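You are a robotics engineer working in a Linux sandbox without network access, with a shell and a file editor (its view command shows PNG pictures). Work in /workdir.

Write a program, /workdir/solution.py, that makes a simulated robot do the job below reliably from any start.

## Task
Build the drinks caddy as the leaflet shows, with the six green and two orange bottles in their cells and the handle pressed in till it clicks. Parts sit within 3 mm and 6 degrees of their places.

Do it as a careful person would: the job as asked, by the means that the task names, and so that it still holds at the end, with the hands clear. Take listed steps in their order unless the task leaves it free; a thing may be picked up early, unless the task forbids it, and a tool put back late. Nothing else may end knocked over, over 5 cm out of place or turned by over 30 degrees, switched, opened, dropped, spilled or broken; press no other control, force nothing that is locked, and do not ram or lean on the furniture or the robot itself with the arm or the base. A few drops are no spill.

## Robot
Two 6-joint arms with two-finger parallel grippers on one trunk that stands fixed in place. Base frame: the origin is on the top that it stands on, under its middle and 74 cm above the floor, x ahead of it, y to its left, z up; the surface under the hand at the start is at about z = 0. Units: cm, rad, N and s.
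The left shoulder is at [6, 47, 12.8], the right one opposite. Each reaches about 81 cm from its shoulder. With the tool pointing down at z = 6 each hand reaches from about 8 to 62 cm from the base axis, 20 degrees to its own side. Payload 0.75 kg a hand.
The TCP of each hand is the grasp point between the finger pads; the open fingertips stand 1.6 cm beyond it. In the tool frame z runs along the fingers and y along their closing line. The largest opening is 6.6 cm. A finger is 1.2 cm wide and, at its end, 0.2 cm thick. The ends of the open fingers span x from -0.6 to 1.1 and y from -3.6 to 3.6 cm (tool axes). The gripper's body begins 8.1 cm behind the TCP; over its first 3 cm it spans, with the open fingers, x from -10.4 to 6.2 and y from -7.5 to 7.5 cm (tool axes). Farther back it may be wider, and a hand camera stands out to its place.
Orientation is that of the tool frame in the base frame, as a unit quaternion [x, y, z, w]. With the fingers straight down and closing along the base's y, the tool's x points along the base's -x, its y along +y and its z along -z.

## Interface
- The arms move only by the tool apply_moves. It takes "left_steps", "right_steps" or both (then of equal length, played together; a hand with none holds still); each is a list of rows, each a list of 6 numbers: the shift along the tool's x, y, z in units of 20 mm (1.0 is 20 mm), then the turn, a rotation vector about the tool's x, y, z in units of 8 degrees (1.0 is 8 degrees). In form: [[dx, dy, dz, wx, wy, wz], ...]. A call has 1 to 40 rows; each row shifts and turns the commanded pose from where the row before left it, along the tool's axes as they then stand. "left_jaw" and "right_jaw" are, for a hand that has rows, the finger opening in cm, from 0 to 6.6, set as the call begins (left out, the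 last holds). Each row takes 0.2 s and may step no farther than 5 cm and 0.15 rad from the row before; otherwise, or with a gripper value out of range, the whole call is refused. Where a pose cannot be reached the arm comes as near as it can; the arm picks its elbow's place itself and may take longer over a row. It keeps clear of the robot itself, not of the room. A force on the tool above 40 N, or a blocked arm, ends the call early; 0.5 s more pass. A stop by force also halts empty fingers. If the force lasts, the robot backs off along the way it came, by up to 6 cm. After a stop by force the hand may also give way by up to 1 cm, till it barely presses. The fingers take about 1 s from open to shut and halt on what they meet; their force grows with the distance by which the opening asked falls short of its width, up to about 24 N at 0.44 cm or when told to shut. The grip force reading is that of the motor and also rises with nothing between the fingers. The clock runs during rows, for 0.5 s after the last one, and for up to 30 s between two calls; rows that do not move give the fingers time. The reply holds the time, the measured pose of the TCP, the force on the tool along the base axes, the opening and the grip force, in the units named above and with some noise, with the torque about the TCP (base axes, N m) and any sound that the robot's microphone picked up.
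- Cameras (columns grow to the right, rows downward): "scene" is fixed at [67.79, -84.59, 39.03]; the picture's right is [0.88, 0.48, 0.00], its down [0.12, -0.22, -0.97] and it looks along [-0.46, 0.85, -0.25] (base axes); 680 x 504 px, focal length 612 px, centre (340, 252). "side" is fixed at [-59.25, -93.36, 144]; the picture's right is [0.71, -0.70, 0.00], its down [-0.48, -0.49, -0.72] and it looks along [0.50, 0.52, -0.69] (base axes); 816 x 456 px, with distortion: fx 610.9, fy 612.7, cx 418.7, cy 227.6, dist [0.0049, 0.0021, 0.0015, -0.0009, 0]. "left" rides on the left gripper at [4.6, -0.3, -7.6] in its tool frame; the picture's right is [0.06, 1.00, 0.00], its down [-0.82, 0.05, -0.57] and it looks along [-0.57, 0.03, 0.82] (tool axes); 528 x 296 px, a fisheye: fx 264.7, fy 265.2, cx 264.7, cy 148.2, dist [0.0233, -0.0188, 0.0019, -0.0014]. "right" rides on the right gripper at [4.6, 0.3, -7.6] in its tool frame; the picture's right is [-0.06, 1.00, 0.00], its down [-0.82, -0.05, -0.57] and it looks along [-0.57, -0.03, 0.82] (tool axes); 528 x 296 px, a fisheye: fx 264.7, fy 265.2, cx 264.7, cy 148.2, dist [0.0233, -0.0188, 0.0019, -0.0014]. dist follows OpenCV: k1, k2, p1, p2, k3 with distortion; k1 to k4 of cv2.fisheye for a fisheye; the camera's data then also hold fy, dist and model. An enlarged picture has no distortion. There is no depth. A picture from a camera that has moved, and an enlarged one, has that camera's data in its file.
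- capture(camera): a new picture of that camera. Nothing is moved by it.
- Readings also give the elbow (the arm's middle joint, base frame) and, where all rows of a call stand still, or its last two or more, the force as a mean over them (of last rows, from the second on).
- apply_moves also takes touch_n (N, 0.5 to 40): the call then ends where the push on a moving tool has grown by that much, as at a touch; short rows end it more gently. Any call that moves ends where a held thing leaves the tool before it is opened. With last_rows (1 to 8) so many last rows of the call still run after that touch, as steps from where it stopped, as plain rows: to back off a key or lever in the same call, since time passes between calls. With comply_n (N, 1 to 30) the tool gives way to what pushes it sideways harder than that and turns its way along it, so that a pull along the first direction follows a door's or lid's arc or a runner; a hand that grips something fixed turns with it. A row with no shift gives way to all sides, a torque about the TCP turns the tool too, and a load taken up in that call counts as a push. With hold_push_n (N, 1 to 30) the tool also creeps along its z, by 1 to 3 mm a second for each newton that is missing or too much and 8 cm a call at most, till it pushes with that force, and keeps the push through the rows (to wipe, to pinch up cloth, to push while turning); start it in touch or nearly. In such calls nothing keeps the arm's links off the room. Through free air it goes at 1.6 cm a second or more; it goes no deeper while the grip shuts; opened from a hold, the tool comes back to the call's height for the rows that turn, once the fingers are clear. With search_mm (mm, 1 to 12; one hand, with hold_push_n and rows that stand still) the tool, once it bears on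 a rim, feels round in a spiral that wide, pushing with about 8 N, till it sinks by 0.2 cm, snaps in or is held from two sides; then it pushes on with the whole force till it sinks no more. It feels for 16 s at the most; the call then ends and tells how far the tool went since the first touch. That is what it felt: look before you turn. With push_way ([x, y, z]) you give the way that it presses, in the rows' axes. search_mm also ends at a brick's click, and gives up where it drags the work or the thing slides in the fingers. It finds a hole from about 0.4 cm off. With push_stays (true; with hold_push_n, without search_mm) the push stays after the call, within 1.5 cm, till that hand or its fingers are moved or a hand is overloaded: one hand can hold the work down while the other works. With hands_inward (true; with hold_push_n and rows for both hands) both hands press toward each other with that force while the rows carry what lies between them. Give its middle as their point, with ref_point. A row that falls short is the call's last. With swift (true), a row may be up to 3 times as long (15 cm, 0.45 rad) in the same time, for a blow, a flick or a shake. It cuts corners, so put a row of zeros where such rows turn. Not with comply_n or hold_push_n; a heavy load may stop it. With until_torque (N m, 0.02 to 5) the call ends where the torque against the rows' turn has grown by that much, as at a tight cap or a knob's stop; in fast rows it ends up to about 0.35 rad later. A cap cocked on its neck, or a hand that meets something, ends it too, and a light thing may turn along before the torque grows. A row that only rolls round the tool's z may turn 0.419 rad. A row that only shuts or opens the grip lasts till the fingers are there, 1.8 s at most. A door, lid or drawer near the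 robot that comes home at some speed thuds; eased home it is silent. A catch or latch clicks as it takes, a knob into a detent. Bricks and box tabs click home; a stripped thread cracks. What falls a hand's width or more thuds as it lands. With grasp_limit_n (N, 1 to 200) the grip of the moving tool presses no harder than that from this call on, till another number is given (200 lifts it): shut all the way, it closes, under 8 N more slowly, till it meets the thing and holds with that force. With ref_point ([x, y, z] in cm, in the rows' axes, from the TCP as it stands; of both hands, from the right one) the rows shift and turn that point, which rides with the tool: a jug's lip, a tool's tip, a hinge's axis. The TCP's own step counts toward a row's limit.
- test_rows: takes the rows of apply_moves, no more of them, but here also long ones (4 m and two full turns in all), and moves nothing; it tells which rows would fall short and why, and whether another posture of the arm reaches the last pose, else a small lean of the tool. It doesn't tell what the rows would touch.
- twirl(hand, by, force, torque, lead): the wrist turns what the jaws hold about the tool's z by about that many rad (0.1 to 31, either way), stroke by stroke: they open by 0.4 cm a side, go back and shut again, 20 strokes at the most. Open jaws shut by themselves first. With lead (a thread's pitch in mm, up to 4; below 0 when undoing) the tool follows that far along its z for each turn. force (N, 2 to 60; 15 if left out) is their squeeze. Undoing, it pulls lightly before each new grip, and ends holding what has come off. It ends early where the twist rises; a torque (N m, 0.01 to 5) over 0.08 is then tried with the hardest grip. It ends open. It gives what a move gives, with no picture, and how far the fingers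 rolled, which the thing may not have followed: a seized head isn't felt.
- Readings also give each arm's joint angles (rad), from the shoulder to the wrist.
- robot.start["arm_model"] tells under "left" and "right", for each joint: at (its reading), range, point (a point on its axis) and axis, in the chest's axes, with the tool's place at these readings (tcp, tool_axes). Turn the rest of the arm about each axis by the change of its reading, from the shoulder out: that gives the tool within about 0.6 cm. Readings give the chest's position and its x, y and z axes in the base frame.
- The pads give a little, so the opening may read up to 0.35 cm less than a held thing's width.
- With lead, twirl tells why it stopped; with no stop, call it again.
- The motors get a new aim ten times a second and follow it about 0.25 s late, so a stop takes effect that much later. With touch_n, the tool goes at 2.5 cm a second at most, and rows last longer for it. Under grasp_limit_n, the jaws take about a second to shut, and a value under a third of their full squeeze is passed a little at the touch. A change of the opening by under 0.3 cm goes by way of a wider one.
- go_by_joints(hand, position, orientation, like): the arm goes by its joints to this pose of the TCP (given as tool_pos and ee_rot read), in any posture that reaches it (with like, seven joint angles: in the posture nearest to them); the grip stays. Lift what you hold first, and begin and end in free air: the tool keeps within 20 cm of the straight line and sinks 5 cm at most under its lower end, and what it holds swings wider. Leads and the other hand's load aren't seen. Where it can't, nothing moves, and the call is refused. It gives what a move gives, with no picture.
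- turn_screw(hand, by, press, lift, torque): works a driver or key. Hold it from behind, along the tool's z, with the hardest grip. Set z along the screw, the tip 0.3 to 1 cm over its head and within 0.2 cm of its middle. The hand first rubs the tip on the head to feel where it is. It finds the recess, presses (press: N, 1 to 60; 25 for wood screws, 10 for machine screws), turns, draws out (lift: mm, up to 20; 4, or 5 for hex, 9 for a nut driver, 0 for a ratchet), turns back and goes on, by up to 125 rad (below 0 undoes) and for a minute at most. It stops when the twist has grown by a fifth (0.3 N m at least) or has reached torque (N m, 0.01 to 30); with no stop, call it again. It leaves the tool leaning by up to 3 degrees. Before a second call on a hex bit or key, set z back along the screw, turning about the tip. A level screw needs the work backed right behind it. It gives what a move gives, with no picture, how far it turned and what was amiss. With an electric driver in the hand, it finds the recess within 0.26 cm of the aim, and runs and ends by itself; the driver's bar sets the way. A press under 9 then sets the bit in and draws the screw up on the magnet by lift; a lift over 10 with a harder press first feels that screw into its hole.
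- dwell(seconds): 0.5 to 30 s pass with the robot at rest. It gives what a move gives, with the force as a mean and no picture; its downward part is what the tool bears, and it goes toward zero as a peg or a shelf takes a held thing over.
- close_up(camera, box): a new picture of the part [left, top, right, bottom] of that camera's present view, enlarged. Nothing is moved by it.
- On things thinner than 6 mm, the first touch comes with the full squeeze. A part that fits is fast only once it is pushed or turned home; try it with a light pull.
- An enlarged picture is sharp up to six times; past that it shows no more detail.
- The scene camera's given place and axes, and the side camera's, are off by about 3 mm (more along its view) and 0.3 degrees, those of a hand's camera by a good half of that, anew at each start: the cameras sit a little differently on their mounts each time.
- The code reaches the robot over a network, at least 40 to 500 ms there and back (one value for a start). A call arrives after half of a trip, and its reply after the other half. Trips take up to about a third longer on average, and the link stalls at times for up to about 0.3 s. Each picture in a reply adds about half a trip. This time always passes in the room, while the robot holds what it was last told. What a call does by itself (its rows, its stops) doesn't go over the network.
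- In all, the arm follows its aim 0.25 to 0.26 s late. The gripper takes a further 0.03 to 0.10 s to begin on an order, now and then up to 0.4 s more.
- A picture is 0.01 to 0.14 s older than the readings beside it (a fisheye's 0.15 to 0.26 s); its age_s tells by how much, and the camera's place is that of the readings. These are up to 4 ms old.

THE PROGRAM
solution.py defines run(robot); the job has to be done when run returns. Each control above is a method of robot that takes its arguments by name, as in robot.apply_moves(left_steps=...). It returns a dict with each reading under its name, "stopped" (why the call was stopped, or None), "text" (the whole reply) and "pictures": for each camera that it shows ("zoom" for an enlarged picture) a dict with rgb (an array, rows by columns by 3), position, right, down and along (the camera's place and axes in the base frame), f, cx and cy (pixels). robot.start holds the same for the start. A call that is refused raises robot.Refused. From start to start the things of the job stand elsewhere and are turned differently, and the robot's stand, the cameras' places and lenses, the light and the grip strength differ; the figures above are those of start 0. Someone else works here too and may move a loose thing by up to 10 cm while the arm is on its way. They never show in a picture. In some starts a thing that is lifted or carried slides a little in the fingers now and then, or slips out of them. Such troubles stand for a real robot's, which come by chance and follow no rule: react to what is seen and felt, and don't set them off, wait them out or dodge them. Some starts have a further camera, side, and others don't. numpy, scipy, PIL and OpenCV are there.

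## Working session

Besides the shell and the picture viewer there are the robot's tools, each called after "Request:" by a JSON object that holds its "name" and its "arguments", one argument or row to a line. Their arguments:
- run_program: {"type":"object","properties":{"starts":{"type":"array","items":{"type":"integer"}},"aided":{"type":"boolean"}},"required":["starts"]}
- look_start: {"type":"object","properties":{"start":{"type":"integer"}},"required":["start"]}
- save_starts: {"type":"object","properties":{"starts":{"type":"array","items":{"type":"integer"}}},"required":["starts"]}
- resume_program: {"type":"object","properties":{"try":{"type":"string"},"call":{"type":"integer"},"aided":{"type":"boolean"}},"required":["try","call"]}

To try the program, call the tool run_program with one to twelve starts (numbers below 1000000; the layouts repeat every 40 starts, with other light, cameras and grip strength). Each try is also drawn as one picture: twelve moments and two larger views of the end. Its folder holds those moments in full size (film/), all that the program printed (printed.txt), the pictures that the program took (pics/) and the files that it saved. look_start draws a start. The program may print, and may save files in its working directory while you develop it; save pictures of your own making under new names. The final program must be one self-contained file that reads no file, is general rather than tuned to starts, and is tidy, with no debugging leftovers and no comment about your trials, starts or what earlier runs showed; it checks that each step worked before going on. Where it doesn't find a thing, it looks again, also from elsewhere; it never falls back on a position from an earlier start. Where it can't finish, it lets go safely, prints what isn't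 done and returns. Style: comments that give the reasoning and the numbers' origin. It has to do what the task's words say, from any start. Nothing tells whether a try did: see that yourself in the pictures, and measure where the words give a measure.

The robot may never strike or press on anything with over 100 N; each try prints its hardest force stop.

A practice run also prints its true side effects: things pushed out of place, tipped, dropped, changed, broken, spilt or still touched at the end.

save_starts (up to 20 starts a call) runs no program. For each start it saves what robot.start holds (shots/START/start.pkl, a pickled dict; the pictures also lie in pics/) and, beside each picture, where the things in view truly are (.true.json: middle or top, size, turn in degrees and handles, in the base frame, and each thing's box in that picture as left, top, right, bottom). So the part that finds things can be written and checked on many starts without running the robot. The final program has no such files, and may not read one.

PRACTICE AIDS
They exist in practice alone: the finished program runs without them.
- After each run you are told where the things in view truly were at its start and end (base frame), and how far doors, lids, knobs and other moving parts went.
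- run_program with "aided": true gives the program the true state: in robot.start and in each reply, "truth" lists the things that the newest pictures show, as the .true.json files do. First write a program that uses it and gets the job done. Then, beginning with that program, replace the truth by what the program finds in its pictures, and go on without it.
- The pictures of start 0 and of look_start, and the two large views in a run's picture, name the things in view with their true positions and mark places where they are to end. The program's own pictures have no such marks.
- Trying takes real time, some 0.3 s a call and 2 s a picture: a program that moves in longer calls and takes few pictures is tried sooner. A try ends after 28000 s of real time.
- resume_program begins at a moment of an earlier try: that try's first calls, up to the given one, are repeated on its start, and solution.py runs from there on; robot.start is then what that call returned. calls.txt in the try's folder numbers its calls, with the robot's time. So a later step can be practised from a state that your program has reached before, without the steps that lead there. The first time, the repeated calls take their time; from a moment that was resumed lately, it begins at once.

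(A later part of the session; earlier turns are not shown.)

```bash
cd /workdir && ls && wc -l src/*
```

```text
dev
pics
runs
shots
solution.py
src
start0
view
    94 src/a_geom.py
   241 src/b_shapes.py
   243 src/c_view.py
    86 src/d_arm.py
   117 src/e_estimate.py
   189 src/f_motion.py
   238 src/g_world.py
   263 src/h_search.py
   319 src/i_plan.py
   430 src/j_build.py
  2220 total
```

```bash
cd /workdir && cat src/j_build.py
```

```text
# --------------------------------------------------------------------------
# The job
# --------------------------------------------------------------------------

# Where a hand looks round from, above everything on the table: distance from its shoulder, and the
# bearings of the arm and of the camera toward the middle. Each round looks from other places.
SURVEY_HEIGHT = 34
ROUNDS = (((38, 55, 30), (27, 80, 75), (24, 40, 30), (11, 0, 80), (11, 0, 35), (11, 0, -5)),
          ((24, 10, 15), (36, 15, 70), (37, 45, 110), (36, 70, 20), (22, 75, -15), (13, 30, 55)))
PARKED = (11, 0, 35)
LIFT = 2.2                      # how far a part is lifted clear of its seat before it is carried off
CONTACT = 7.0                   # N upward; in free air, friction alone reads up to about 3
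SEATED = 0.35                   # a part that is no higher than this over its seat is let go
BARRED = 50.0                   # added to the cost of a grip that the robot would refuse, so that it comes last
SETBACKS = 7                    # how many things may go wrong in a row before the job is given up


def raised_posture(arm, reach, waist, bearing):
    inward = -np.sign(arm.kinematics.shoulder[1]) * DEG
    place = turn(inward * waist * Z) @ (reach, 0, SURVEY_HEIGHT - arm.kinematics.shoulder[2])
    return arm.kinematics.solve(pose(place, pointing(inward * bearing, 0.0)))


def sits_well(part):
    """Whether a part is within the task's 3 mm and 6 degrees of its seat."""
    miss = apply(part.local, part.shape.middle) - apply(part.seat.local, part.shape.middle)
    return norm(miss) < 0.3 and part.local[2, 2] > np.cos(6 * DEG)


class Builder:
    def __init__(self, robot):
        self.world = World(robot)
        self.steps = []
        self.setbacks, self.fewest_undone = 0, np.inf   # setbacks count from the last progress
        self.under_way = []                             # the moves that have been begun, the latest last
        self.visits = collections.Counter()             # how often each part has been set down

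    # ---- looking

    def survey(self, posts):
        """Views from the fixed cameras, and from each free hand at each of the posts."""
        world, shots = self.world, []

        def capture(camera):
            picture = world.robot.capture(camera=camera.name)["pictures"][camera.name]
            camera.learn_tint(picture)
            shots.append((picture, camera, [arm.tool.angles for arm in world.arms]))

        for arm in world.arms:
            for post in () if arm.held else posts:
                with contextlib.suppress(Trouble):
                    self.raise_to(arm, post)
                    capture(world.cameras[arm.side])
            self.park()
        for camera in world.fixed_cameras if posts else world.cameras.values():
            capture(camera)
        return [View(*shot) for shot in shots]

    def look_round(self, views):
        """Adds to some views till it is sure where everything is: a glance, then looks from more and more places."""
        world = self.world
        for posts in ((),) * bool(world.known()) + ROUNDS:
            views = views + self.survey(posts)
            confirm(world, views, world.free_standing())
            find_missing(world, views)
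            if self.steps:
                find_fallen(world, views, anywhere=bool(posts))
            self.record('survey')  #DEV
            if not world.missing():
                return

    def record(self, what):  #DEV
        keep('state', what, [(t.name, t.known, t.pose) for t in self.world.things], {n: c.pose for n, c in self.world.cameras.items()}, self.world.robot_balls())  #DEV

    def views_of(self, points, fixed=True):
        """Enlarged views of some points, by the hands' cameras and perhaps the fixed ones."""
        views = [self.world.shoot(camera, points) for camera in self.world.cameras.values() if fixed or camera.arm]
        return [view for view in views if view]

    def check_scene(self, move):
        """Just before a grip: is the part still there, and everything else?"""
        world, part = self.world, move.part
        views = [world.shoot(camera, part.points() if camera.arm is move.arm else None)
                 for camera in world.cameras.values() if camera.arm is not move.arm.other]
        views = [view for view in views if view]
        # A thing that is hard to see from here must not hold up the job over and over.
        insist(world, views, world.free_standing() if self.setbacks < 2 else [part.parent or part])
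        if part.parent:
            track(world, views, part, part, (evenly(0.03, 0.003), evenly(0.6, 0.06)))
        self.record('before ' + part.name)  #DEV

    def check_part(self, move, nudge, fixed=True):
        """Measures the part, held or let go, against its seat's holder, which may have been nudged so far."""
        world, part, holders = self.world, move.part, [move.seat.holder] * bool(move.seat.holder)
        views = self.views_of(np.vstack([part.points()] + [holder.points()[::6] for holder in holders]), fixed)
        insist(world, views, holders, nudge)
        if move.arm.held:
            seen = track(world, views, part, move.arm.hold, (gripped(0.05, 0.01), gripped(0.6, 0.1), gripped(1.5, 0.3)))
        else:
            seen = track(world, views, part, part, (standing(0.15, 0.003), evenly(0.8, 0.08)))
        self.record(('load ' if move.arm.held else 'after ') + part.name)  #DEV
        note('  miss', self.miss(move), 'hold', twist_of(move.arm.hold.local) / evenly(1, DEG))  #DEV
        return seen

    def miss(self, move):  #DEV
        return twist_of(inverse(move.over_seat(0)) @ move.part.pose) / evenly(1, DEG)  #DEV

    # ---- getting about

    def travel(self, arm, goal):
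        if not arm.reaches(goal, -0.6 * JOINT_SLACK):
            raise Trouble("the %s arm can't reach that far" % arm.side)
        if not arm.anchored:
            arm.anchor()
        length = effort(arm.tool.angles, goal)
        if length > 0.3:
            vias = route(self.world, arm, goal)
            if not vias:
                raise Trouble("there is no free way for the %s arm" % arm.side)
            arm.follow(vias, BRISK if length > 15 else CAREFUL)

    def travel_to_any(self, arm, goals):
        for goal in goals[:-1]:
            with contextlib.suppress(Trouble):
                return self.travel(arm, goal)
        self.travel(arm, goals[-1])

    def raise_to(self, arm, post):
        arm.opening = OPEN
        self.travel(arm, raised_posture(arm, *post))

    def park(self):
        """Draws back the free hands, the higher one first."""
        for arm in sorted(self.world.arms, key=lambda arm: -arm.tool.pose[2, 3]):
            with contextlib.suppress(Trouble):
                if not arm.held and effort(arm.tool.angles, raised_posture(arm, *PARKED)) > 3:
                    self.raise_to(arm, PARKED)

    def watch(self, move):
        """Posts the other hand where its camera will see the part over its seat."""
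        world, watcher, holder = self.world, move.arm.other, move.seat.holder or self.world.caddy
        groups = [apply(move.over_seat(move.seat.depth + HOVER), move.part.shape.balls[:, :3]), holder.points()[::6]]
        watcher.opening = OPEN
        self.travel_to_any(watcher, [*lookouts(world, watcher, groups, move.busy(), [move.part, holder])[:4],
                                     raised_posture(watcher, *PARKED)])

    def make_way(self, move):
        """Takes the other hand, with what it holds, well clear of a move."""
        world, arm = self.world, move.arm.other
        postures = postures_near(arm, arm.tool.angles, 300, 40, np.random.default_rng(0))
        room = world.gaps(arm.balls(postures, load=arm.load()), np.vstack(move.busy()) + (0, 0, 0, 3), [arm.held]).min(1)
        self.travel_to_any(arm, postures[np.argsort(effort(postures, arm.tool.angles) - 20 * room)[:4]])

    # ---- one move

    def take(self, move):
        arm, part = move.arm, move.part
        arm.opening = part.handling.opening
        self.under_way.append(move)
        for _ in range(3):
            self.travel(arm, arm.solve(move.grip_pose() @ BACK_OFF))
            self.check_scene(move)
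            if norm((move.grip_pose() @ BACK_OFF - arm.tool.pose)[:3, 3]) < 1.2:
                break
        arm.settle(move.grip_pose() @ BACK_OFF, 0.35, tries=2)
        arm.glide(move.grip_pose() @ pose(-2.8 * Z))
        arm.glide(move.grip_pose())
        arm.settle(move.grip_pose(), 0.15)
        # The pads centre the part along their closing line; the rest of the miss stays in the hold.
        slid = twist_of(inverse(arm.tool.pose) @ move.grip_pose()) * (1, 0, 1, 0, 1, 0)
        arm.set_jaws(0.0)
        note('grip', part.name, arm.width, slid, twist_of(inverse(arm.tool.pose) @ move.grip_pose()))  #DEV
        if not arm.grips(part):
            raise Trouble("the fingers missed the " + part.name)
        arm.take_hold(part, move.grip, twist_pose(slid))
        arm.glide(shifted(arm.tool.pose, (move.origin.depth + LIFT) * Z))

    def bring(self, move):
        """Carries the part to its seat, and stops for a look while it is still above what the holder holds."""
        arm, hover = move.arm, move.seat.depth + HOVER
        top = max([hover] + [2 * part.shape.half[2] + 1.7 for part in self.world.contents(move.seat.holder)])
        goals = arm.solve(arm.holding_at(move.over_seat(np.linspace(top, hover, 5))))
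        room = self.world.gaps(arm.balls(goals), arm.other.balls()[0], [move.part]).min(1)
        fit = arm.reaches(goals, 0.03) & (room > 1.5)
        self.travel(arm, goals[fit.argmax() if fit.any() else -1])

    def line_up(self, move, nudge):
        """Looks and moves till the part hovers over its seat."""
        for first in (True, False, False):
            if not self.check_part(move, nudge if first else 0.01, fixed=first) and first:
                raise Trouble("the %s doesn't show in the fingers" % move.part.name)
            hover = move.over_seat(move.seat.depth + HOVER)
            if np.abs(move.part.points() - apply(hover, move.part.shape.balls[:, :3])).max() < 1.0:
                break
            self.travel(move.arm, move.arm.solve(move.arm.holding_at(hover)))

    def lower(self, move, height, sway=False, free=False):
        """Lowers the held part to a height over its seat, and tells whether it got there unhindered."""
        arm = move.arm
        if sway:
            heights = np.linspace(move.height(), height, move.handling.sway_rows + 1)[1:]
            arm.play(arm.sway(arm.solve(arm.holding_at(move.over_seat(heights)))), free)
        else:
            arm.glide(arm.holding_at(move.over_seat(height)), SLOW, free)
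        note('  lower', height, self.miss(move), arm.force)  #DEV
        return move.height() - height < 1.0 and arm.force[2] < CONTACT

    def descend(self, move):
        """Lowers the part into its seat in short steps, till it is down or something holds it up."""
        arm, part, depth = move.arm, move.part, move.seat.depth
        for height in (depth + 2.0, depth + 1.1, depth + 0.4):
            self.lower(move, height, free=True)
        # The slots have less play than the arm has error, so the part sways till it is past every rim.
        mouth = np.arange(depth - 0.5, max(min(depth, RIM - FLOOR) - 1.7, 0.3), -0.8)
        if not all(self.lower(move, height, sway=True) for height in mouth):
            return
        if part not in self.world.bottles:
            # A long part that catches at one end pivots in the fingers, with too little force to be felt.
            self.check_part(move, 0.1, fixed=False)
            if part.pose[2, 2] < np.cos(3 * DEG):
                return
        if not all(self.lower(move, height) for height in np.arange(0.4, move.height() - 0.4, 1.1)[::-1]):
            return
        if part in self.world.bottles or not move.seat.holder:
            arm.settle(arm.holding_at(move.over_seat(0.35)), 0.12, tries=2)     # a cell has 2 mm of play each way
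        for height in (0.0, -0.3, -0.6, -0.9):
            if not self.lower(move, height) or move.height() < 0.12:
                return

    def press_home(self, move):
        """Presses the handle in; its catches take at 5 to 15 N, and 10 N after the click make sure of both."""
        arm = move.arm
        with contextlib.suppress(Trouble):
            for depth in np.arange(0.5, 3.8, 0.4):
                if arm.force[2] > (10 if arm.clicked else 25):
                    break
                self.lower(move, -depth)
            self.lower(move, max(move.height(), 0.0))
        return arm.clicked

    def insert(self, move):
        """Brings the hovering part home, and tells whether it got there."""
        move.arm.clicked = False
        self.descend(move)
        if move.height() > SEATED:
            self.check_part(move, 0.1, fixed=False)     # it may be down all the same, having slid in the fingers
        if move.part is self.world.handle and move.seat.holder is self.world.caddy:
            return (move.arm.clicked or move.height() < 2 * SEATED) and self.press_home(move)
        return move.height() < SEATED

    def deliver(self, move):
        arm, part = move.arm, move.part
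        self.bring(move)
        for attempt in range(3):
            self.line_up(move, 0.2 if attempt else 0.03)
            if self.insert(move):
                break
            note('JAM', part.name)  #DEV
            arm.glide(shifted(arm.tool.pose, (move.seat.depth + HOVER - move.height()) * Z))
        else:
            raise Trouble("the %s won't go in" % part.name)
        arm.set_jaws(part.handling.opening)
        arm.held = None
        part.put_in(move.seat, move.leaving_turn)
        if move.seat is not move.origin:
            part.shunned.clear()
        self.visits[part, move.seat] += 1
        arm.glide(arm.tool.pose @ BACK_OFF)
        self.under_way.pop()
        self.check_part(move, 0.2)

    # ---- when something has gone wrong

    def withdraw(self, move):
        """Frees a hand from where it got stuck: with its load straight up, without it back along the fingers."""
        arm = move.arm
        if arm.held and not arm.grips(arm.held):
            arm.held.placed, arm.held.near_seats, arm.held = False, [move.origin, move.seat], None
        if arm.held:
            arm.glide(shifted(arm.tool.pose, max(0.5, FLOOR + PLATE_HEIGHT + 1 - arm.held.pose[2, 3]) * Z))
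        else:
            arm.set_jaws(move.handling.opening)
            if self.world.gaps(arm.balls(), NO_BALLS).min() < 1.5:
                arm.glide(arm.tool.pose @ BACK_OFF)

    def recover(self):
        """Gets clear, looks round, and sets down the parts that are still held."""
        for move in self.under_way:
            with contextlib.suppress(Trouble):
                self.withdraw(move)
        self.under_way = [move for move in self.under_way if move.arm.held]
        views = [view for part in self.world.missing() for seat in part.near_seats
                 for view in self.views_of(apply(seat.pose, part.shape.balls[:, :3]))]
        self.park()
        self.look_round(views)
        while self.under_way:
            self.under_way[-1] = move = self.onward(self.under_way[-1])
            if not move.arm.other.held:
                self.watch(move)
            self.deliver(move)
        if self.world.missing():
            raise Trouble("the %s can't be found" % self.world.missing()[0].name)

    def onward(self, move):
        """How to go on with a part in hand: to its seat once more, and after that back to where it came from."""
        held = np.where(np.arange(len(move.handling.grips)) == move.choice, 0, np.inf)
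        for seat in (move.origin, move.seat) if move.resumed else (move.seat, move.origin):
            onward = Move(move.arm, move.part, seat, (held, [pose()] * len(held)),
                          grip_costs(self.world, move.arm, move.part, seat))
            onward.origin, onward.resumed = move.origin, True
            if np.isfinite(onward.cost) and (not seat.holder or seat.holder.known):
                return onward
        raise Trouble("there is nowhere to put the " + move.part.name)

    def let_go(self, arm):
        """The last resort: lowers the load till something bears it, and opens."""
        with contextlib.suppress(Trouble):
            for _ in range(int(arm.held.points()[:, 2].min()) + 1):
                if arm.force[2] < CONTACT:
                    arm.glide(shifted(arm.tool.pose, -Z), SLOW, free=False)
        arm.set_jaws(arm.held.handling.opening)
        arm.held.put(arm.held.pose, evenly(0, 0))
        arm.held = None
        arm.glide(arm.tool.pose @ BACK_OFF)

    # ---- the whole

    def plan_steps(self):
        """The leaflet's steps, each with its parts and their seats; the orange bottles fill the pair of cells at one end."""
        world, caddy = self.world, self.world.caddy
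        end = 1 if caddy.pose[1, 0] < 0 else -1         # the caddy's ends are alike; the right one is nearer the bottles
        cells = [Seat(caddy, pose((end * x * PITCH, y * PITCH, FLOOR)), PLATE_HEIGHT)
                 for x in (-1.5, -0.5, 0.5, 1.5) for y in (-0.5, 0.5)]
        return [([world.long], [Seat(caddy, pose(FLOOR * Z), RIM - FLOOR)]),
                (world.shorts, [Seat(caddy, flat_pose(x, 0, np.pi / 2, FLOOR), RIM - FLOOR) for x in (-PITCH, 0, PITCH)]),
                (world.greens, cells[:6]), (world.oranges, cells[6:]),
                ([world.handle], [Seat(caddy, pose(SOCKET_FLOOR * Z), SOCKET_TOP - SOCKET_FLOOR)])]

    def next_move(self):
        """The next move of the first step that isn't done; None once all are."""
        for parts, seats in self.steps:
            seated = [part for part in parts if part.seat in seats]
            for part in seated:
                # The handle has clicked, so it is home and locked.
                if not sits_well(part) and part is not self.world.handle and self.visits[part, part.seat] < 3:
                    return choose_move(self.world, [part], [part.seat], [])
            if len(seated) < len(parts):
                free = [seat for seat in seats if all(part.seat is not seat for part in seated)]
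                return choose_move(self.world, [part for part in parts if part not in seated], free, seated)
        return None

    def allowed(self, move):
        """Next to its own base, the robot keeps more distance than the hand needs, so it is asked about the grip."""
        arm, tool = move.arm, move.grip_pose()
        outward = (tool[:3, 3] - arm.kinematics.shoulder) * (1, 1, 0)
        if norm(outward) > 23:
            return True
        if arm.opening != move.handling.opening:
            arm.set_jaws(move.handling.opening)
        return not arm.guarded(shifted(tool, -0.3 * unit(outward)))

    def has_way(self, move):
        """Whether the part, once lifted, can be carried to its seat; this is played through in the model alone."""
        world, arm, before = self.world, move.arm, self.world.estimator.snapshot()
        arm.tool.read(arm.solve(shifted(move.grip_pose(), (move.origin.depth + LIFT) * Z)))
        arm.other.tool.read(raised_posture(arm.other, *PARKED))
        arm.take_hold(move.part, move.grip)
        if move.aside:
            move.aside.part.put(pose(), evenly(0, 0), arm.other.tool)
        way = route(world, arm, arm.solve(arm.holding_at(move.over_seat(move.seat.depth + HOVER))))
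        world.estimator.restore(before)
        arm.held = None
        return bool(way)

    def carry_out(self, move):
        first = move.aside or move
        self.watch(first)
        self.take(first)
        if move.aside:
            self.park()
            self.make_way(move)
            self.take(move)
            self.deliver(move)
            self.watch(first)
        self.deliver(first)

    def work(self):
        self.steps = self.steps or self.plan_steps()
        for move in iter(self.next_move, None):
            note('MOVE', move.part.name, move.arm.side, move.cost, move.part.pose[:2, 3], move.seat.pose[:2, 3], move.grip[:3, 3], move.grip[:3, 2], bool(move.aside))  #DEV
            if move.cost < BARRED and not self.allowed(move):
                move.shun(BARRED, 0)
            elif move.cost < BARRED and not self.has_way(move):
                move.shun(EASY, np.pi)
            else:
                self.carry_out(move)
            if len(self.undone()) < self.fewest_undone:
                self.setbacks, self.fewest_undone = 0, len(self.undone())

    def build(self):
        while self.setbacks < SETBACKS:
            try:
                self.recover()
                self.work()
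                break
            except (Trouble, self.world.robot.Refused) as trouble:
                print("Setback:", trouble)
                self.setbacks += 1
                note('TROUBLE', trouble)  #DEV
                for move in self.under_way[-1:]:
                    move.shun(1.5, 15 * DEG)            # another time, the part is gripped from another direction
        for arm in self.world.arms:
            with contextlib.suppress(Trouble):
                if arm.held:
                    self.let_go(arm)
        self.park()

    def undone(self):
        """The names of the parts that aren't in their places."""
        seats = [seat for _, step_seats in self.steps for seat in step_seats]
        return [thing.name for thing in self.world.things if thing.handlings and not (thing.seat in seats and sits_well(thing))]


def run(robot):
    builder = Builder(robot)
    builder.build()
    undone = builder.undone()
    print("Not in place: " + ", ".join(undone) if undone else "The caddy is built.")
```

```bash
cd /workdir && cat src/i_plan.py
```

```text
# --------------------------------------------------------------------------
# Planning: ways through the clutter, grips, and posts to watch from
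# --------------------------------------------------------------------------

LEVERS = np.array([45, 40, 35, 22, 22, 14])     # about how far a radian of each joint moves the hand, cm
NO_BALLS = np.zeros((0, 4))
HOVER = 2.8                                     # height over a seat's mouth at which a part is lined up
EASY = 8.0                                      # a move that costs less is made without seeking a detour
OVERHEAD = FLOOR + BOTTLE_HEIGHT + 1.7          # a level that clears every bottle


def effort(first, second):
    return norm((second - first) * LEVERS, axis=-1)


def postures_near(arm, angles, count, spread, rng):
    """Postures above and around a given one; a held thing stays upright in them."""
    tool = arm.tool.parent.pose @ arm.kinematics.chain(angles + arm.tool.offsets)[0]
    inward = unit((arm.kinematics.shoulder - tool[:3, 3]) * (1, 1, 0))
    size, up, back, stray = rng.random((4, count, 1))
    # The first ones lie straight up, or up and toward the shoulder, where there is more reach.
    size[:16], stray[:16] = 1, 0
    up[:16, 0], back[:16, 0] = np.array(list(itertools.product((0.15, 0.35, 0.6, 0.85), (0, 0.45, 0.7, 1)))).T
    shift = spread * size * (up * Z + 0.7 * back ** 2 * inward + 0.5 * stray * rng.normal(size=(count, 3)))
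    near = arm.solve(pose(tool[:3, 3] + shift, turn(size * stray * rng.normal(size=(count, 1)) * Z) @ tool[:3, :3]))
    if not arm.held:
        near[::3] = (angles + spread * size * (0.5 * stray * rng.normal(size=(count, 6)) - np.eye(6)[1]) / LEVERS)[::3]
    return np.vstack([angles, near[arm.reaches(near)]])


def route(world, arm, goal):
    """Postures that lead to the goal by a short way with room to spare; None if there is no way."""
    ends, rng = np.array([arm.tool.angles, goal]), np.random.default_rng(0)
    others, load, opening = arm.other.balls()[0], arm.load(), max(arm.width, arm.opening)
    end_room = world.gaps(arm.balls(ends, opening, load), others, [arm.held]).min(1)
    if end_room[1] < -0.2:
        return None
    # Things may have been moved, so high ways are safer, above all while one is missing.
    level, caution = (28, 1.0) if world.missing() else (OVERHEAD, 0.1)

    def cost(first, second):
        length = effort(first, second)
        path = np.linspace(first, second, 2 + int(length / 1.5))
        balls = arm.balls(path, opening, load)
        gaps = world.gaps(balls, others, [arm.held]).min(1)
        # Only next to an end may the way be as tight as that end is.
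        if (gaps < np.minimum(0.8, (end_room - 0.25 + 0.05 * effort(path[:, None], ends)).min(1))).any():
            return np.inf
        lowest = (balls[..., 2] - balls[..., 3])[:, :-len(LINK_RADII)].min(1)
        strain = 2 * np.maximum(3.5 - gaps, 0) ** 2 + caution * np.maximum(level - lowest, 0)
        if arm.held:
            tilt = np.arccos(np.clip((arm.kinematics.chain(path)[0] @ arm.hold.local @ arm.held.local)[:, 2, 2], -1, 1))
            if tilt.max() > max(arm.held.handling.tilt, tilt[0] + 0.1):
                return np.inf
            strain += 10 * tilt ** 2
        return length * (1 + strain.mean())

    for count, spread in ((50, 25), (160, 40)):
        outs, ins = (postures_near(arm, end, count, spread, rng) for end in ends)
        legs = np.add.outer([cost(ends[0], via) for via in outs], [cost(via, goal) for via in ins])
        legs[1:] += 4                   # each stop on the way costs a little
        legs[:, 1:] += 4
        bounds = legs + effort(outs[:, None], ins)
        best, vias = np.inf, None
        # Raised vias are likelier to see each other, so they are tried sooner.
        heights = np.add.outer(*(arm.kinematics.chain(side)[0][:, 2, 3] for side in (outs, ins)))
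        for index in np.r_[0, np.argsort(bounds, None)[:count], np.argsort(bounds - 3 * heights, None)[:2 * count]]:
            a, b = np.unravel_index(index, bounds.shape)
            if bounds[a, b] < best:
                total = legs[a, b] + cost(outs[a], ins[b])
                if total < best:
                    best, vias = total, [outs[a]] * bool(a) + [ins[b]] * bool(b) + [goal]
        if vias:
            note('  route', arm.side, len(vias), best, effort(*ends), end_room, min(world.gaps(arm.balls(np.linspace(a, b, 30), opening, load), others, [arm.held]).min() for a, b in zip([ends[0]] + vias, vias)))  #DEV
            return vias
    return None


class Handling:
    """How a kind of part is held."""

    def __init__(self, grips, width, opening, mass, sway_rows=36, tilt=np.pi, graze=0.0):
        self.grips, self.costs = map(np.array, zip(*grips))
        self.width, self.opening, self.mass = width, opening, mass
        self.sway_rows = sway_rows      # how long it feels for a seat's mouth
        self.tilt = tilt                # how far it may tip on its way
        self.graze = graze              # how much of their clearance the fingers give up


def grip_at(place, lean, cost, swing=(0, 0, 0), point=(0, 0, 0)):
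    """A tool pose in a part, with a point of the tool at a place, and its cost.

    The fingers come from above and close along y. They lean by some degrees in their own plane, and are then swung.
    """
    return pose(place, turn(swing) @ turn((180 - lean) * DEG * Y)) @ inverse(pose(point)), cost + (lean / 30) ** 2


def slot_handling(teeth, level, mass):
    """A divider that lies flat is too wide for the fingers, so their tips pinch a tooth of it, through its slots.

    They lean toward its top edge, so as to stand it up, and the lower corner of their tips reaches its far face.
    """
    return Handling([grip_at((x, side * PLATE_THICKNESS / 2, level), side * lean, 0.2 * (70 - lean), 90 * DEG * Z, corner)
                     for x in teeth for side, corner in zip((1, -1), TIP_CORNERS) for lean in (40, 50, 60, 70)],
                    width=PITCH - SLOT, opening=6.1, mass=mass, graze=0.55)


# Each part has two handlings: one for when it stands, and one for when it has fallen over.
# A plate pivots easily between the pads, and less so the deeper it is held. The short
# dividers are held beside their middle, where the long one will cross.
LONG_HANDLINGS = (
    Handling([grip_at((x, 0, z), lean, 0.3 * abs(x) + 0.5 * (z - 3.2))
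              for x in (0, -3.2, 3.2) for z in (3.2, 5.5) for lean in range(-50, 51, 10)],
             width=PLATE_THICKNESS, opening=2.8, mass=0.06),
    slot_handling(PITCH * np.arange(-1.5, 2), 0.75 * PLATE_HEIGHT, mass=0.06))
SHORT_HANDLINGS = (
    Handling([grip_at((x, 0, z), lean, abs(x) - 3 + z - 4.8)
              for x in (-3, 3, -3.8, 3.8) for z in (4.8, 5.6, 6.4) for lean in range(-60, 61, 10)],
             width=PLATE_THICKNESS, opening=2.2, mass=0.03),
    slot_handling(PITCH * np.arange(-0.5, 1), 0.25 * PLATE_HEIGHT, mass=0.03))
# A bottle hangs by its cap, which leaves room for the fingers among full cells. The more they lean, the lower
# they can hold it without meeting its shoulder. Tipped far, it would swing round between the pads.
# A fallen one is held by its body, near its centre of weight.
BOTTLE_HANDLINGS = (
    Handling([grip_at((0, 0, BOTTLE_HEIGHT - 0.6 - 0.4 * np.sin(lean * DEG) ** 2), lean, 0.5 * (lean < 0))
              for lean in range(-20, 81, 10)],
             width=2 * CAP_RADIUS, opening=5.6, mass=0.3, sway_rows=12, tilt=25 * DEG),
    Handling([grip_at((0, 0, z), lean, abs(z - 6.5))
              for z in (4.5, 6.5, 8.5) for lean in (-70, -60, -50, -40, 40, 50, 60, 70, 80)],
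             width=2 * BOTTLE_RADIUS, opening=OPEN, mass=0.3))
# The handle is held near the middle of its bar, from above or, for more reach, from the side.
# When it lies, the fingers' tips go no farther than the bar's far face.
HANDLE_HANDLINGS = (
    Handling([grip_at((x, 0, BAR_LEVEL), lean, abs(side) + (x / 2.5) ** 2, side * 90 * DEG * X)
              for x in (0, -2, 2, -4, 4, -6, 6) for side in (0, -1, 1) for lean in range(-70, 71, 10)],
             width=1.8, opening=5.0, mass=0.12),
    Handling([grip_at((x, 0.85, BAR_LEVEL), lean, (x / 2.5) ** 2, 90 * DEG * X, TIP_CORNERS[lean > 0])
              for x in (0, -3, 3, -6, 6) for lean in range(-60, 61, 10)],
             width=1.8, opening=4.0, mass=0.12, graze=0.55))


def grip_costs(world, arm, part, seat, but=()):
    """How awkward each grip is on a part in a seat, and lifted out of it.

    Gives the costs and, for each, the best of the turns that leave the part looking the same.
    """
    handling, frame, rise = part.handling, seat.pose, seat.depth + HOVER
    turns = flat_pose(0, 0, np.arange(0, 2 * np.pi - 0.01, part.shape.period))
    tools = ((frame @ turns)[:, None] @ handling.grips).reshape(-1, 4, 4)
    angles = np.array([arm.solve(station) for station in (tools, tools @ BACK_OFF, shifted(tools, rise * Z))])
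    able = arm.reaches(angles, 0.04).all(0) & (np.ptp(angles, axis=0).max(1) < 1.0)
    costs = np.full(len(tools), np.inf)
    if able.any():
        angles = angles[:, able]
        balls = arm.balls(angles.reshape(-1, 6), handling.opening).reshape(3, able.sum(), -1, 4)
        balls[..., :2 * len(FINGER_BALLS), 3] -= handling.graze
        gaps = world.gaps(balls, NO_BALLS, [part, *but]).min(0)
        own = part.shape.distance(apply(inverse(frame), balls[0, ..., :3])) - balls[0, ..., 3]
        body = gaps[:, 2 * len(FINGER_BALLS):].min(1)
        raised = [arm.reaches(arm.solve(shifted(tools[able], (level - frame[2, 3]) * Z))) for level in (13, OVERHEAD, 24)]
        strain = (np.maximum(3 - body, 0) ** 2 + 4 * np.maximum(1 - gaps.min(1), 0) + 0.7 * (3 - np.sum(raised, axis=0))
                  + 10 * np.maximum(0.35 - arm.kinematics.slack(angles).min(0), 0)
                  + 0.3 * np.abs(angles[0, :, 3]) + 0.15 * np.abs(angles[0, :, 5]))
        costs[able] = np.where((np.minimum(gaps, own).min(1) > 0.2) & (body > 0.5), strain, np.inf)
    costs = costs.reshape(len(turns), -1)
    return costs.min(0), turns[costs.argmin(0)]


def pointing(bearing, lean):
    """Tool axes with the camera facing along a bearing and the fingers leaning that way from straight down."""
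    return turn_about(Z, bearing) @ turn_about(Y, np.pi - lean)


def lookouts(world, arm, groups, busy, but):
    """Postures from which a hand's camera sees each group of points, best first.

    busy holds the other arm's balls at each station of its work, first where it is to be watched.
    """
    camera, target = world.cameras[arm.side], np.mean([points.mean(0) for points in groups], axis=0)
    toward = target - arm.kinematics.shoulder
    aside, slope, distance = np.array(list(itertools.product(
        np.arange(-75, 76, 15) * DEG, np.arange(20, 66, 15) * DEG, (32, 40, 50, 62)))).T
    # The view is widest 21 degrees off the fingers' axis, level with their tips.
    axes = pointing(np.arctan2(toward[1], toward[0]) + aside, (90 - 21) * DEG - slope)
    sight = axes @ turn(-21 * DEG * Y)[:, 2]
    angles = arm.solve(pose(target - distance[:, None] * sight - axes @ camera.local[:3, 3], axes))
    angles = np.vstack([arm.tool.angles, angles[arm.reaches(angles, 0.05)]])
    balls = arm.balls(angles, OPEN)
    tools = arm.tool.parent.pose @ arm.kinematics.chain(angles + arm.tool.offsets)[0]
    free = (world.gaps(balls, np.vstack(busy) + (0, 0, 0, 3)).min(1) > 3) & (tools[:, 2, 3] > OVERHEAD)
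    scores = []
    for posture, eye, own in zip(angles[free], tools[free] @ camera.local, balls[free]):
        shares = [(camera.lens.shows(camera.lens.project(apply(inverse(eye), points)))
                   & ~world.hidden(eye[:3, 3], points, np.vstack([own, busy[0], FIXED_BALLS]), but)).mean()
                  for points in groups]
        scores.append(np.prod(shares) ** (1 / len(groups)) - 0.008 * norm(eye[:3, 3] - target)
                      - 0.01 * np.sqrt(effort(posture, arm.tool.angles)))
    note('  lookouts', len(scores), max(scores, default=-9.0))  #DEV
    return angles[free][np.argsort(scores)[::-1]]


class Move:
    """The best way for one arm to bring a part to a seat, from the grips' costs at both ends."""

    def __init__(self, arm, part, seat, taking, leaving, aside=None):
        self.arm, self.part, self.seat, self.handling = arm, part, seat, part.handling
        self.way = arm, part.handling, bool(aside)
        costs = part.handling.costs + part.shunned[self.way] + taking[0] + leaving[0]
        self.aside = aside              # a move by which the other arm holds something out of the way meanwhile
        self.origin, self.resumed = part.seat or present_seat(part), False
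        self.choice, self.cost = costs.argmin(), costs.min() + (aside.cost + 3 if aside else 0)
        self.grip = part.handling.grips[self.choice]
        self.taking_turn, self.leaving_turn = taking[1][self.choice], leaving[1][self.choice]

    def shun(self, cost, within):
        """Makes this grip dearer from now on, and those whose direction is within an angle of it."""
        alike = self.handling.grips[:, :3, 2] @ self.grip[:3, 2] > np.cos(within) + 1e-6
        alike[self.choice] = True
        self.part.shunned[self.way] += cost * alike

    def grip_pose(self):
        return self.part.pose @ self.taking_turn @ self.grip

    def over_seat(self, height):
        """The part's pose at a height over its seat, or at each of many."""
        return shifted(self.seat.pose @ self.leaving_turn, np.multiply.outer(height, Z))

    def height(self):
        return (inverse(self.seat.pose) @ self.part.pose)[2, 3]

    def busy(self):
        """The balls of the arm and the part at stations along the move, first hovering over the seat."""
        over = self.over_seat(np.array([self.seat.depth + HOVER, 0, OVERHEAD])) @ self.grip
        stations = self.arm.solve(np.array([*over, self.grip_pose(), self.grip_pose() @ BACK_OFF]))
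        stations = np.vstack([stations, np.linspace(stations[2], stations[4], 6)[1:-1], self.arm.tool.angles])
        return self.arm.balls(stations, self.handling.width, moved_balls(inverse(self.grip), self.part.shape.balls))


def present_seat(part):
    """Just where a part now stands."""
    return Seat(part.parent, part.local, part.seat.depth if part.seat else 0.0)


def free_spots(world, count):
    """Yields seats for a bottle on the table, roomy and in reach of both arms."""
    spots = TABLE_GRID[14:56:2, 40:104:2].reshape(-1, 3)
    column = np.array([(0, 0, z, BOTTLE_RADIUS) for z in (3, 8, 14)])
    room = world.gaps(np.pad(spots, ((0, 0), (0, 1)))[:, None] + column, NO_BALLS, floor=False).min(1)
    stretch = np.max([norm(spots - arm.kinematics.shoulder * (1, 1, 0), axis=1) for arm in world.arms], axis=0)
    merit = np.where(room > 2, 2 * room - stretch, -np.inf)
    for _ in range(count):
        if np.isfinite(merit.max()):
            spot = spots[merit.argmax()]
            merit[norm(spots - spot, axis=1) < 7] = -np.inf
            yield Seat(None, pose(spot), 0.0)


def by_cost(move):
    return move.cost


def relays(world, taking, leaving):
    """Moves that set a bottle down on the way, to be gripped anew; each costs as much as both legs."""
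    handle, (_, bottle) = world.handle, next(iter(taking))
    starts = [(arm, part, costs, None) for (arm, part), costs in taking.items()]
    for arm, part in taking if handle.parent is world.stand else ():
        # A bottle far behind the handle can be reached only while the other hand holds the handle up.
        holding = grip_costs(world, arm.other, handle, present_seat(handle))
        starts.append((arm, part, grip_costs(world, arm, part, present_seat(part), [handle]),
                       Move(arm.other, handle, handle.seat, holding, holding)))
    for spot in free_spots(world, 8):
        there = {arm: grip_costs(world, arm, bottle, spot) for arm in world.arms}
        move = min((Move(arm, part, spot, costs, there[arm], aside) for arm, part, costs, aside in starts), key=by_cost)
        move.cost += 2 + min((bottle.handling.costs + there[arm][0] + costs).min() for (arm, _), (costs, _) in leaving.items())
        yield move


def swaps(world, taking, leaving, seated):
    """Moves that pass a seated divider on, as it can't stand alone, and leave its slot to a loose one."""
    for part in seated:
        there = {arm: grip_costs(world, arm, part, present_seat(part)) for arm in world.arms}
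        move = min((Move(arm, part, seat, there[arm], costs) for (arm, seat), costs in leaving.items()), key=by_cost)
        move.cost += 2 + min(Move(arm, loose, part.seat, costs, there[arm]).cost for (arm, loose), costs in taking.items())
        yield move


def rightings(world, fallen):
    """Moves that stand a fallen bottle up on a free spot."""
    taking = {(arm, part): grip_costs(world, arm, part, present_seat(part)) for arm in world.arms for part in fallen}
    for spot, ((arm, part), costs) in itertools.product(free_spots(world, 16), taking.items()):
        yield Move(arm, part, spot, costs, grip_costs(world, arm, part, spot))


def choose_move(world, loose, free, seated):
    """The next move toward having the loose parts in the free seats."""
    fallen, loose = [part for part in loose if part.lying], [part for part in loose if not part.lying]
    if fallen:
        move = min(rightings(world, fallen), key=by_cost)
        if np.isfinite(move.cost):
            return move
        if not loose:
            raise Trouble("no arm can stand the %s up" % move.part.name)
    taking = {(arm, part): grip_costs(world, arm, part, present_seat(part)) for arm in world.arms for part in loose}
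    leaving = {(arm, seat): grip_costs(world, arm, loose[0], seat) for arm in world.arms for seat in free}
    moves = [[min((Move(arm, part, seat, taking[arm, part], leaving[arm, seat]) for arm in world.arms), key=by_cost)
              for seat in free] for part in loose]
    costs = np.array([[move.cost for move in row] for row in moves])
    note('costs', costs.min(1), costs.min(0))  #DEV
    easy = [moves[a][b] for a, b in zip(*linear_sum_assignment(np.minimum(costs, EASY))) if costs[a, b] < EASY]
    if easy:
        # The seat farthest from its arm comes first, before nearer parts stand in the way.
        return max(easy, key=lambda move: norm(move.seat.pose[:3, 3] - move.arm.kinematics.shoulder))
    detours = relays(world, taking, leaving) if loose[0] in world.bottles else swaps(world, taking, leaving, seated)
    move = min(itertools.chain(*moves, detours), key=by_cost)
    if np.isinf(move.cost):
        raise Trouble("no arm can bring the %s to its place" % loose[0].name)
    return move
```

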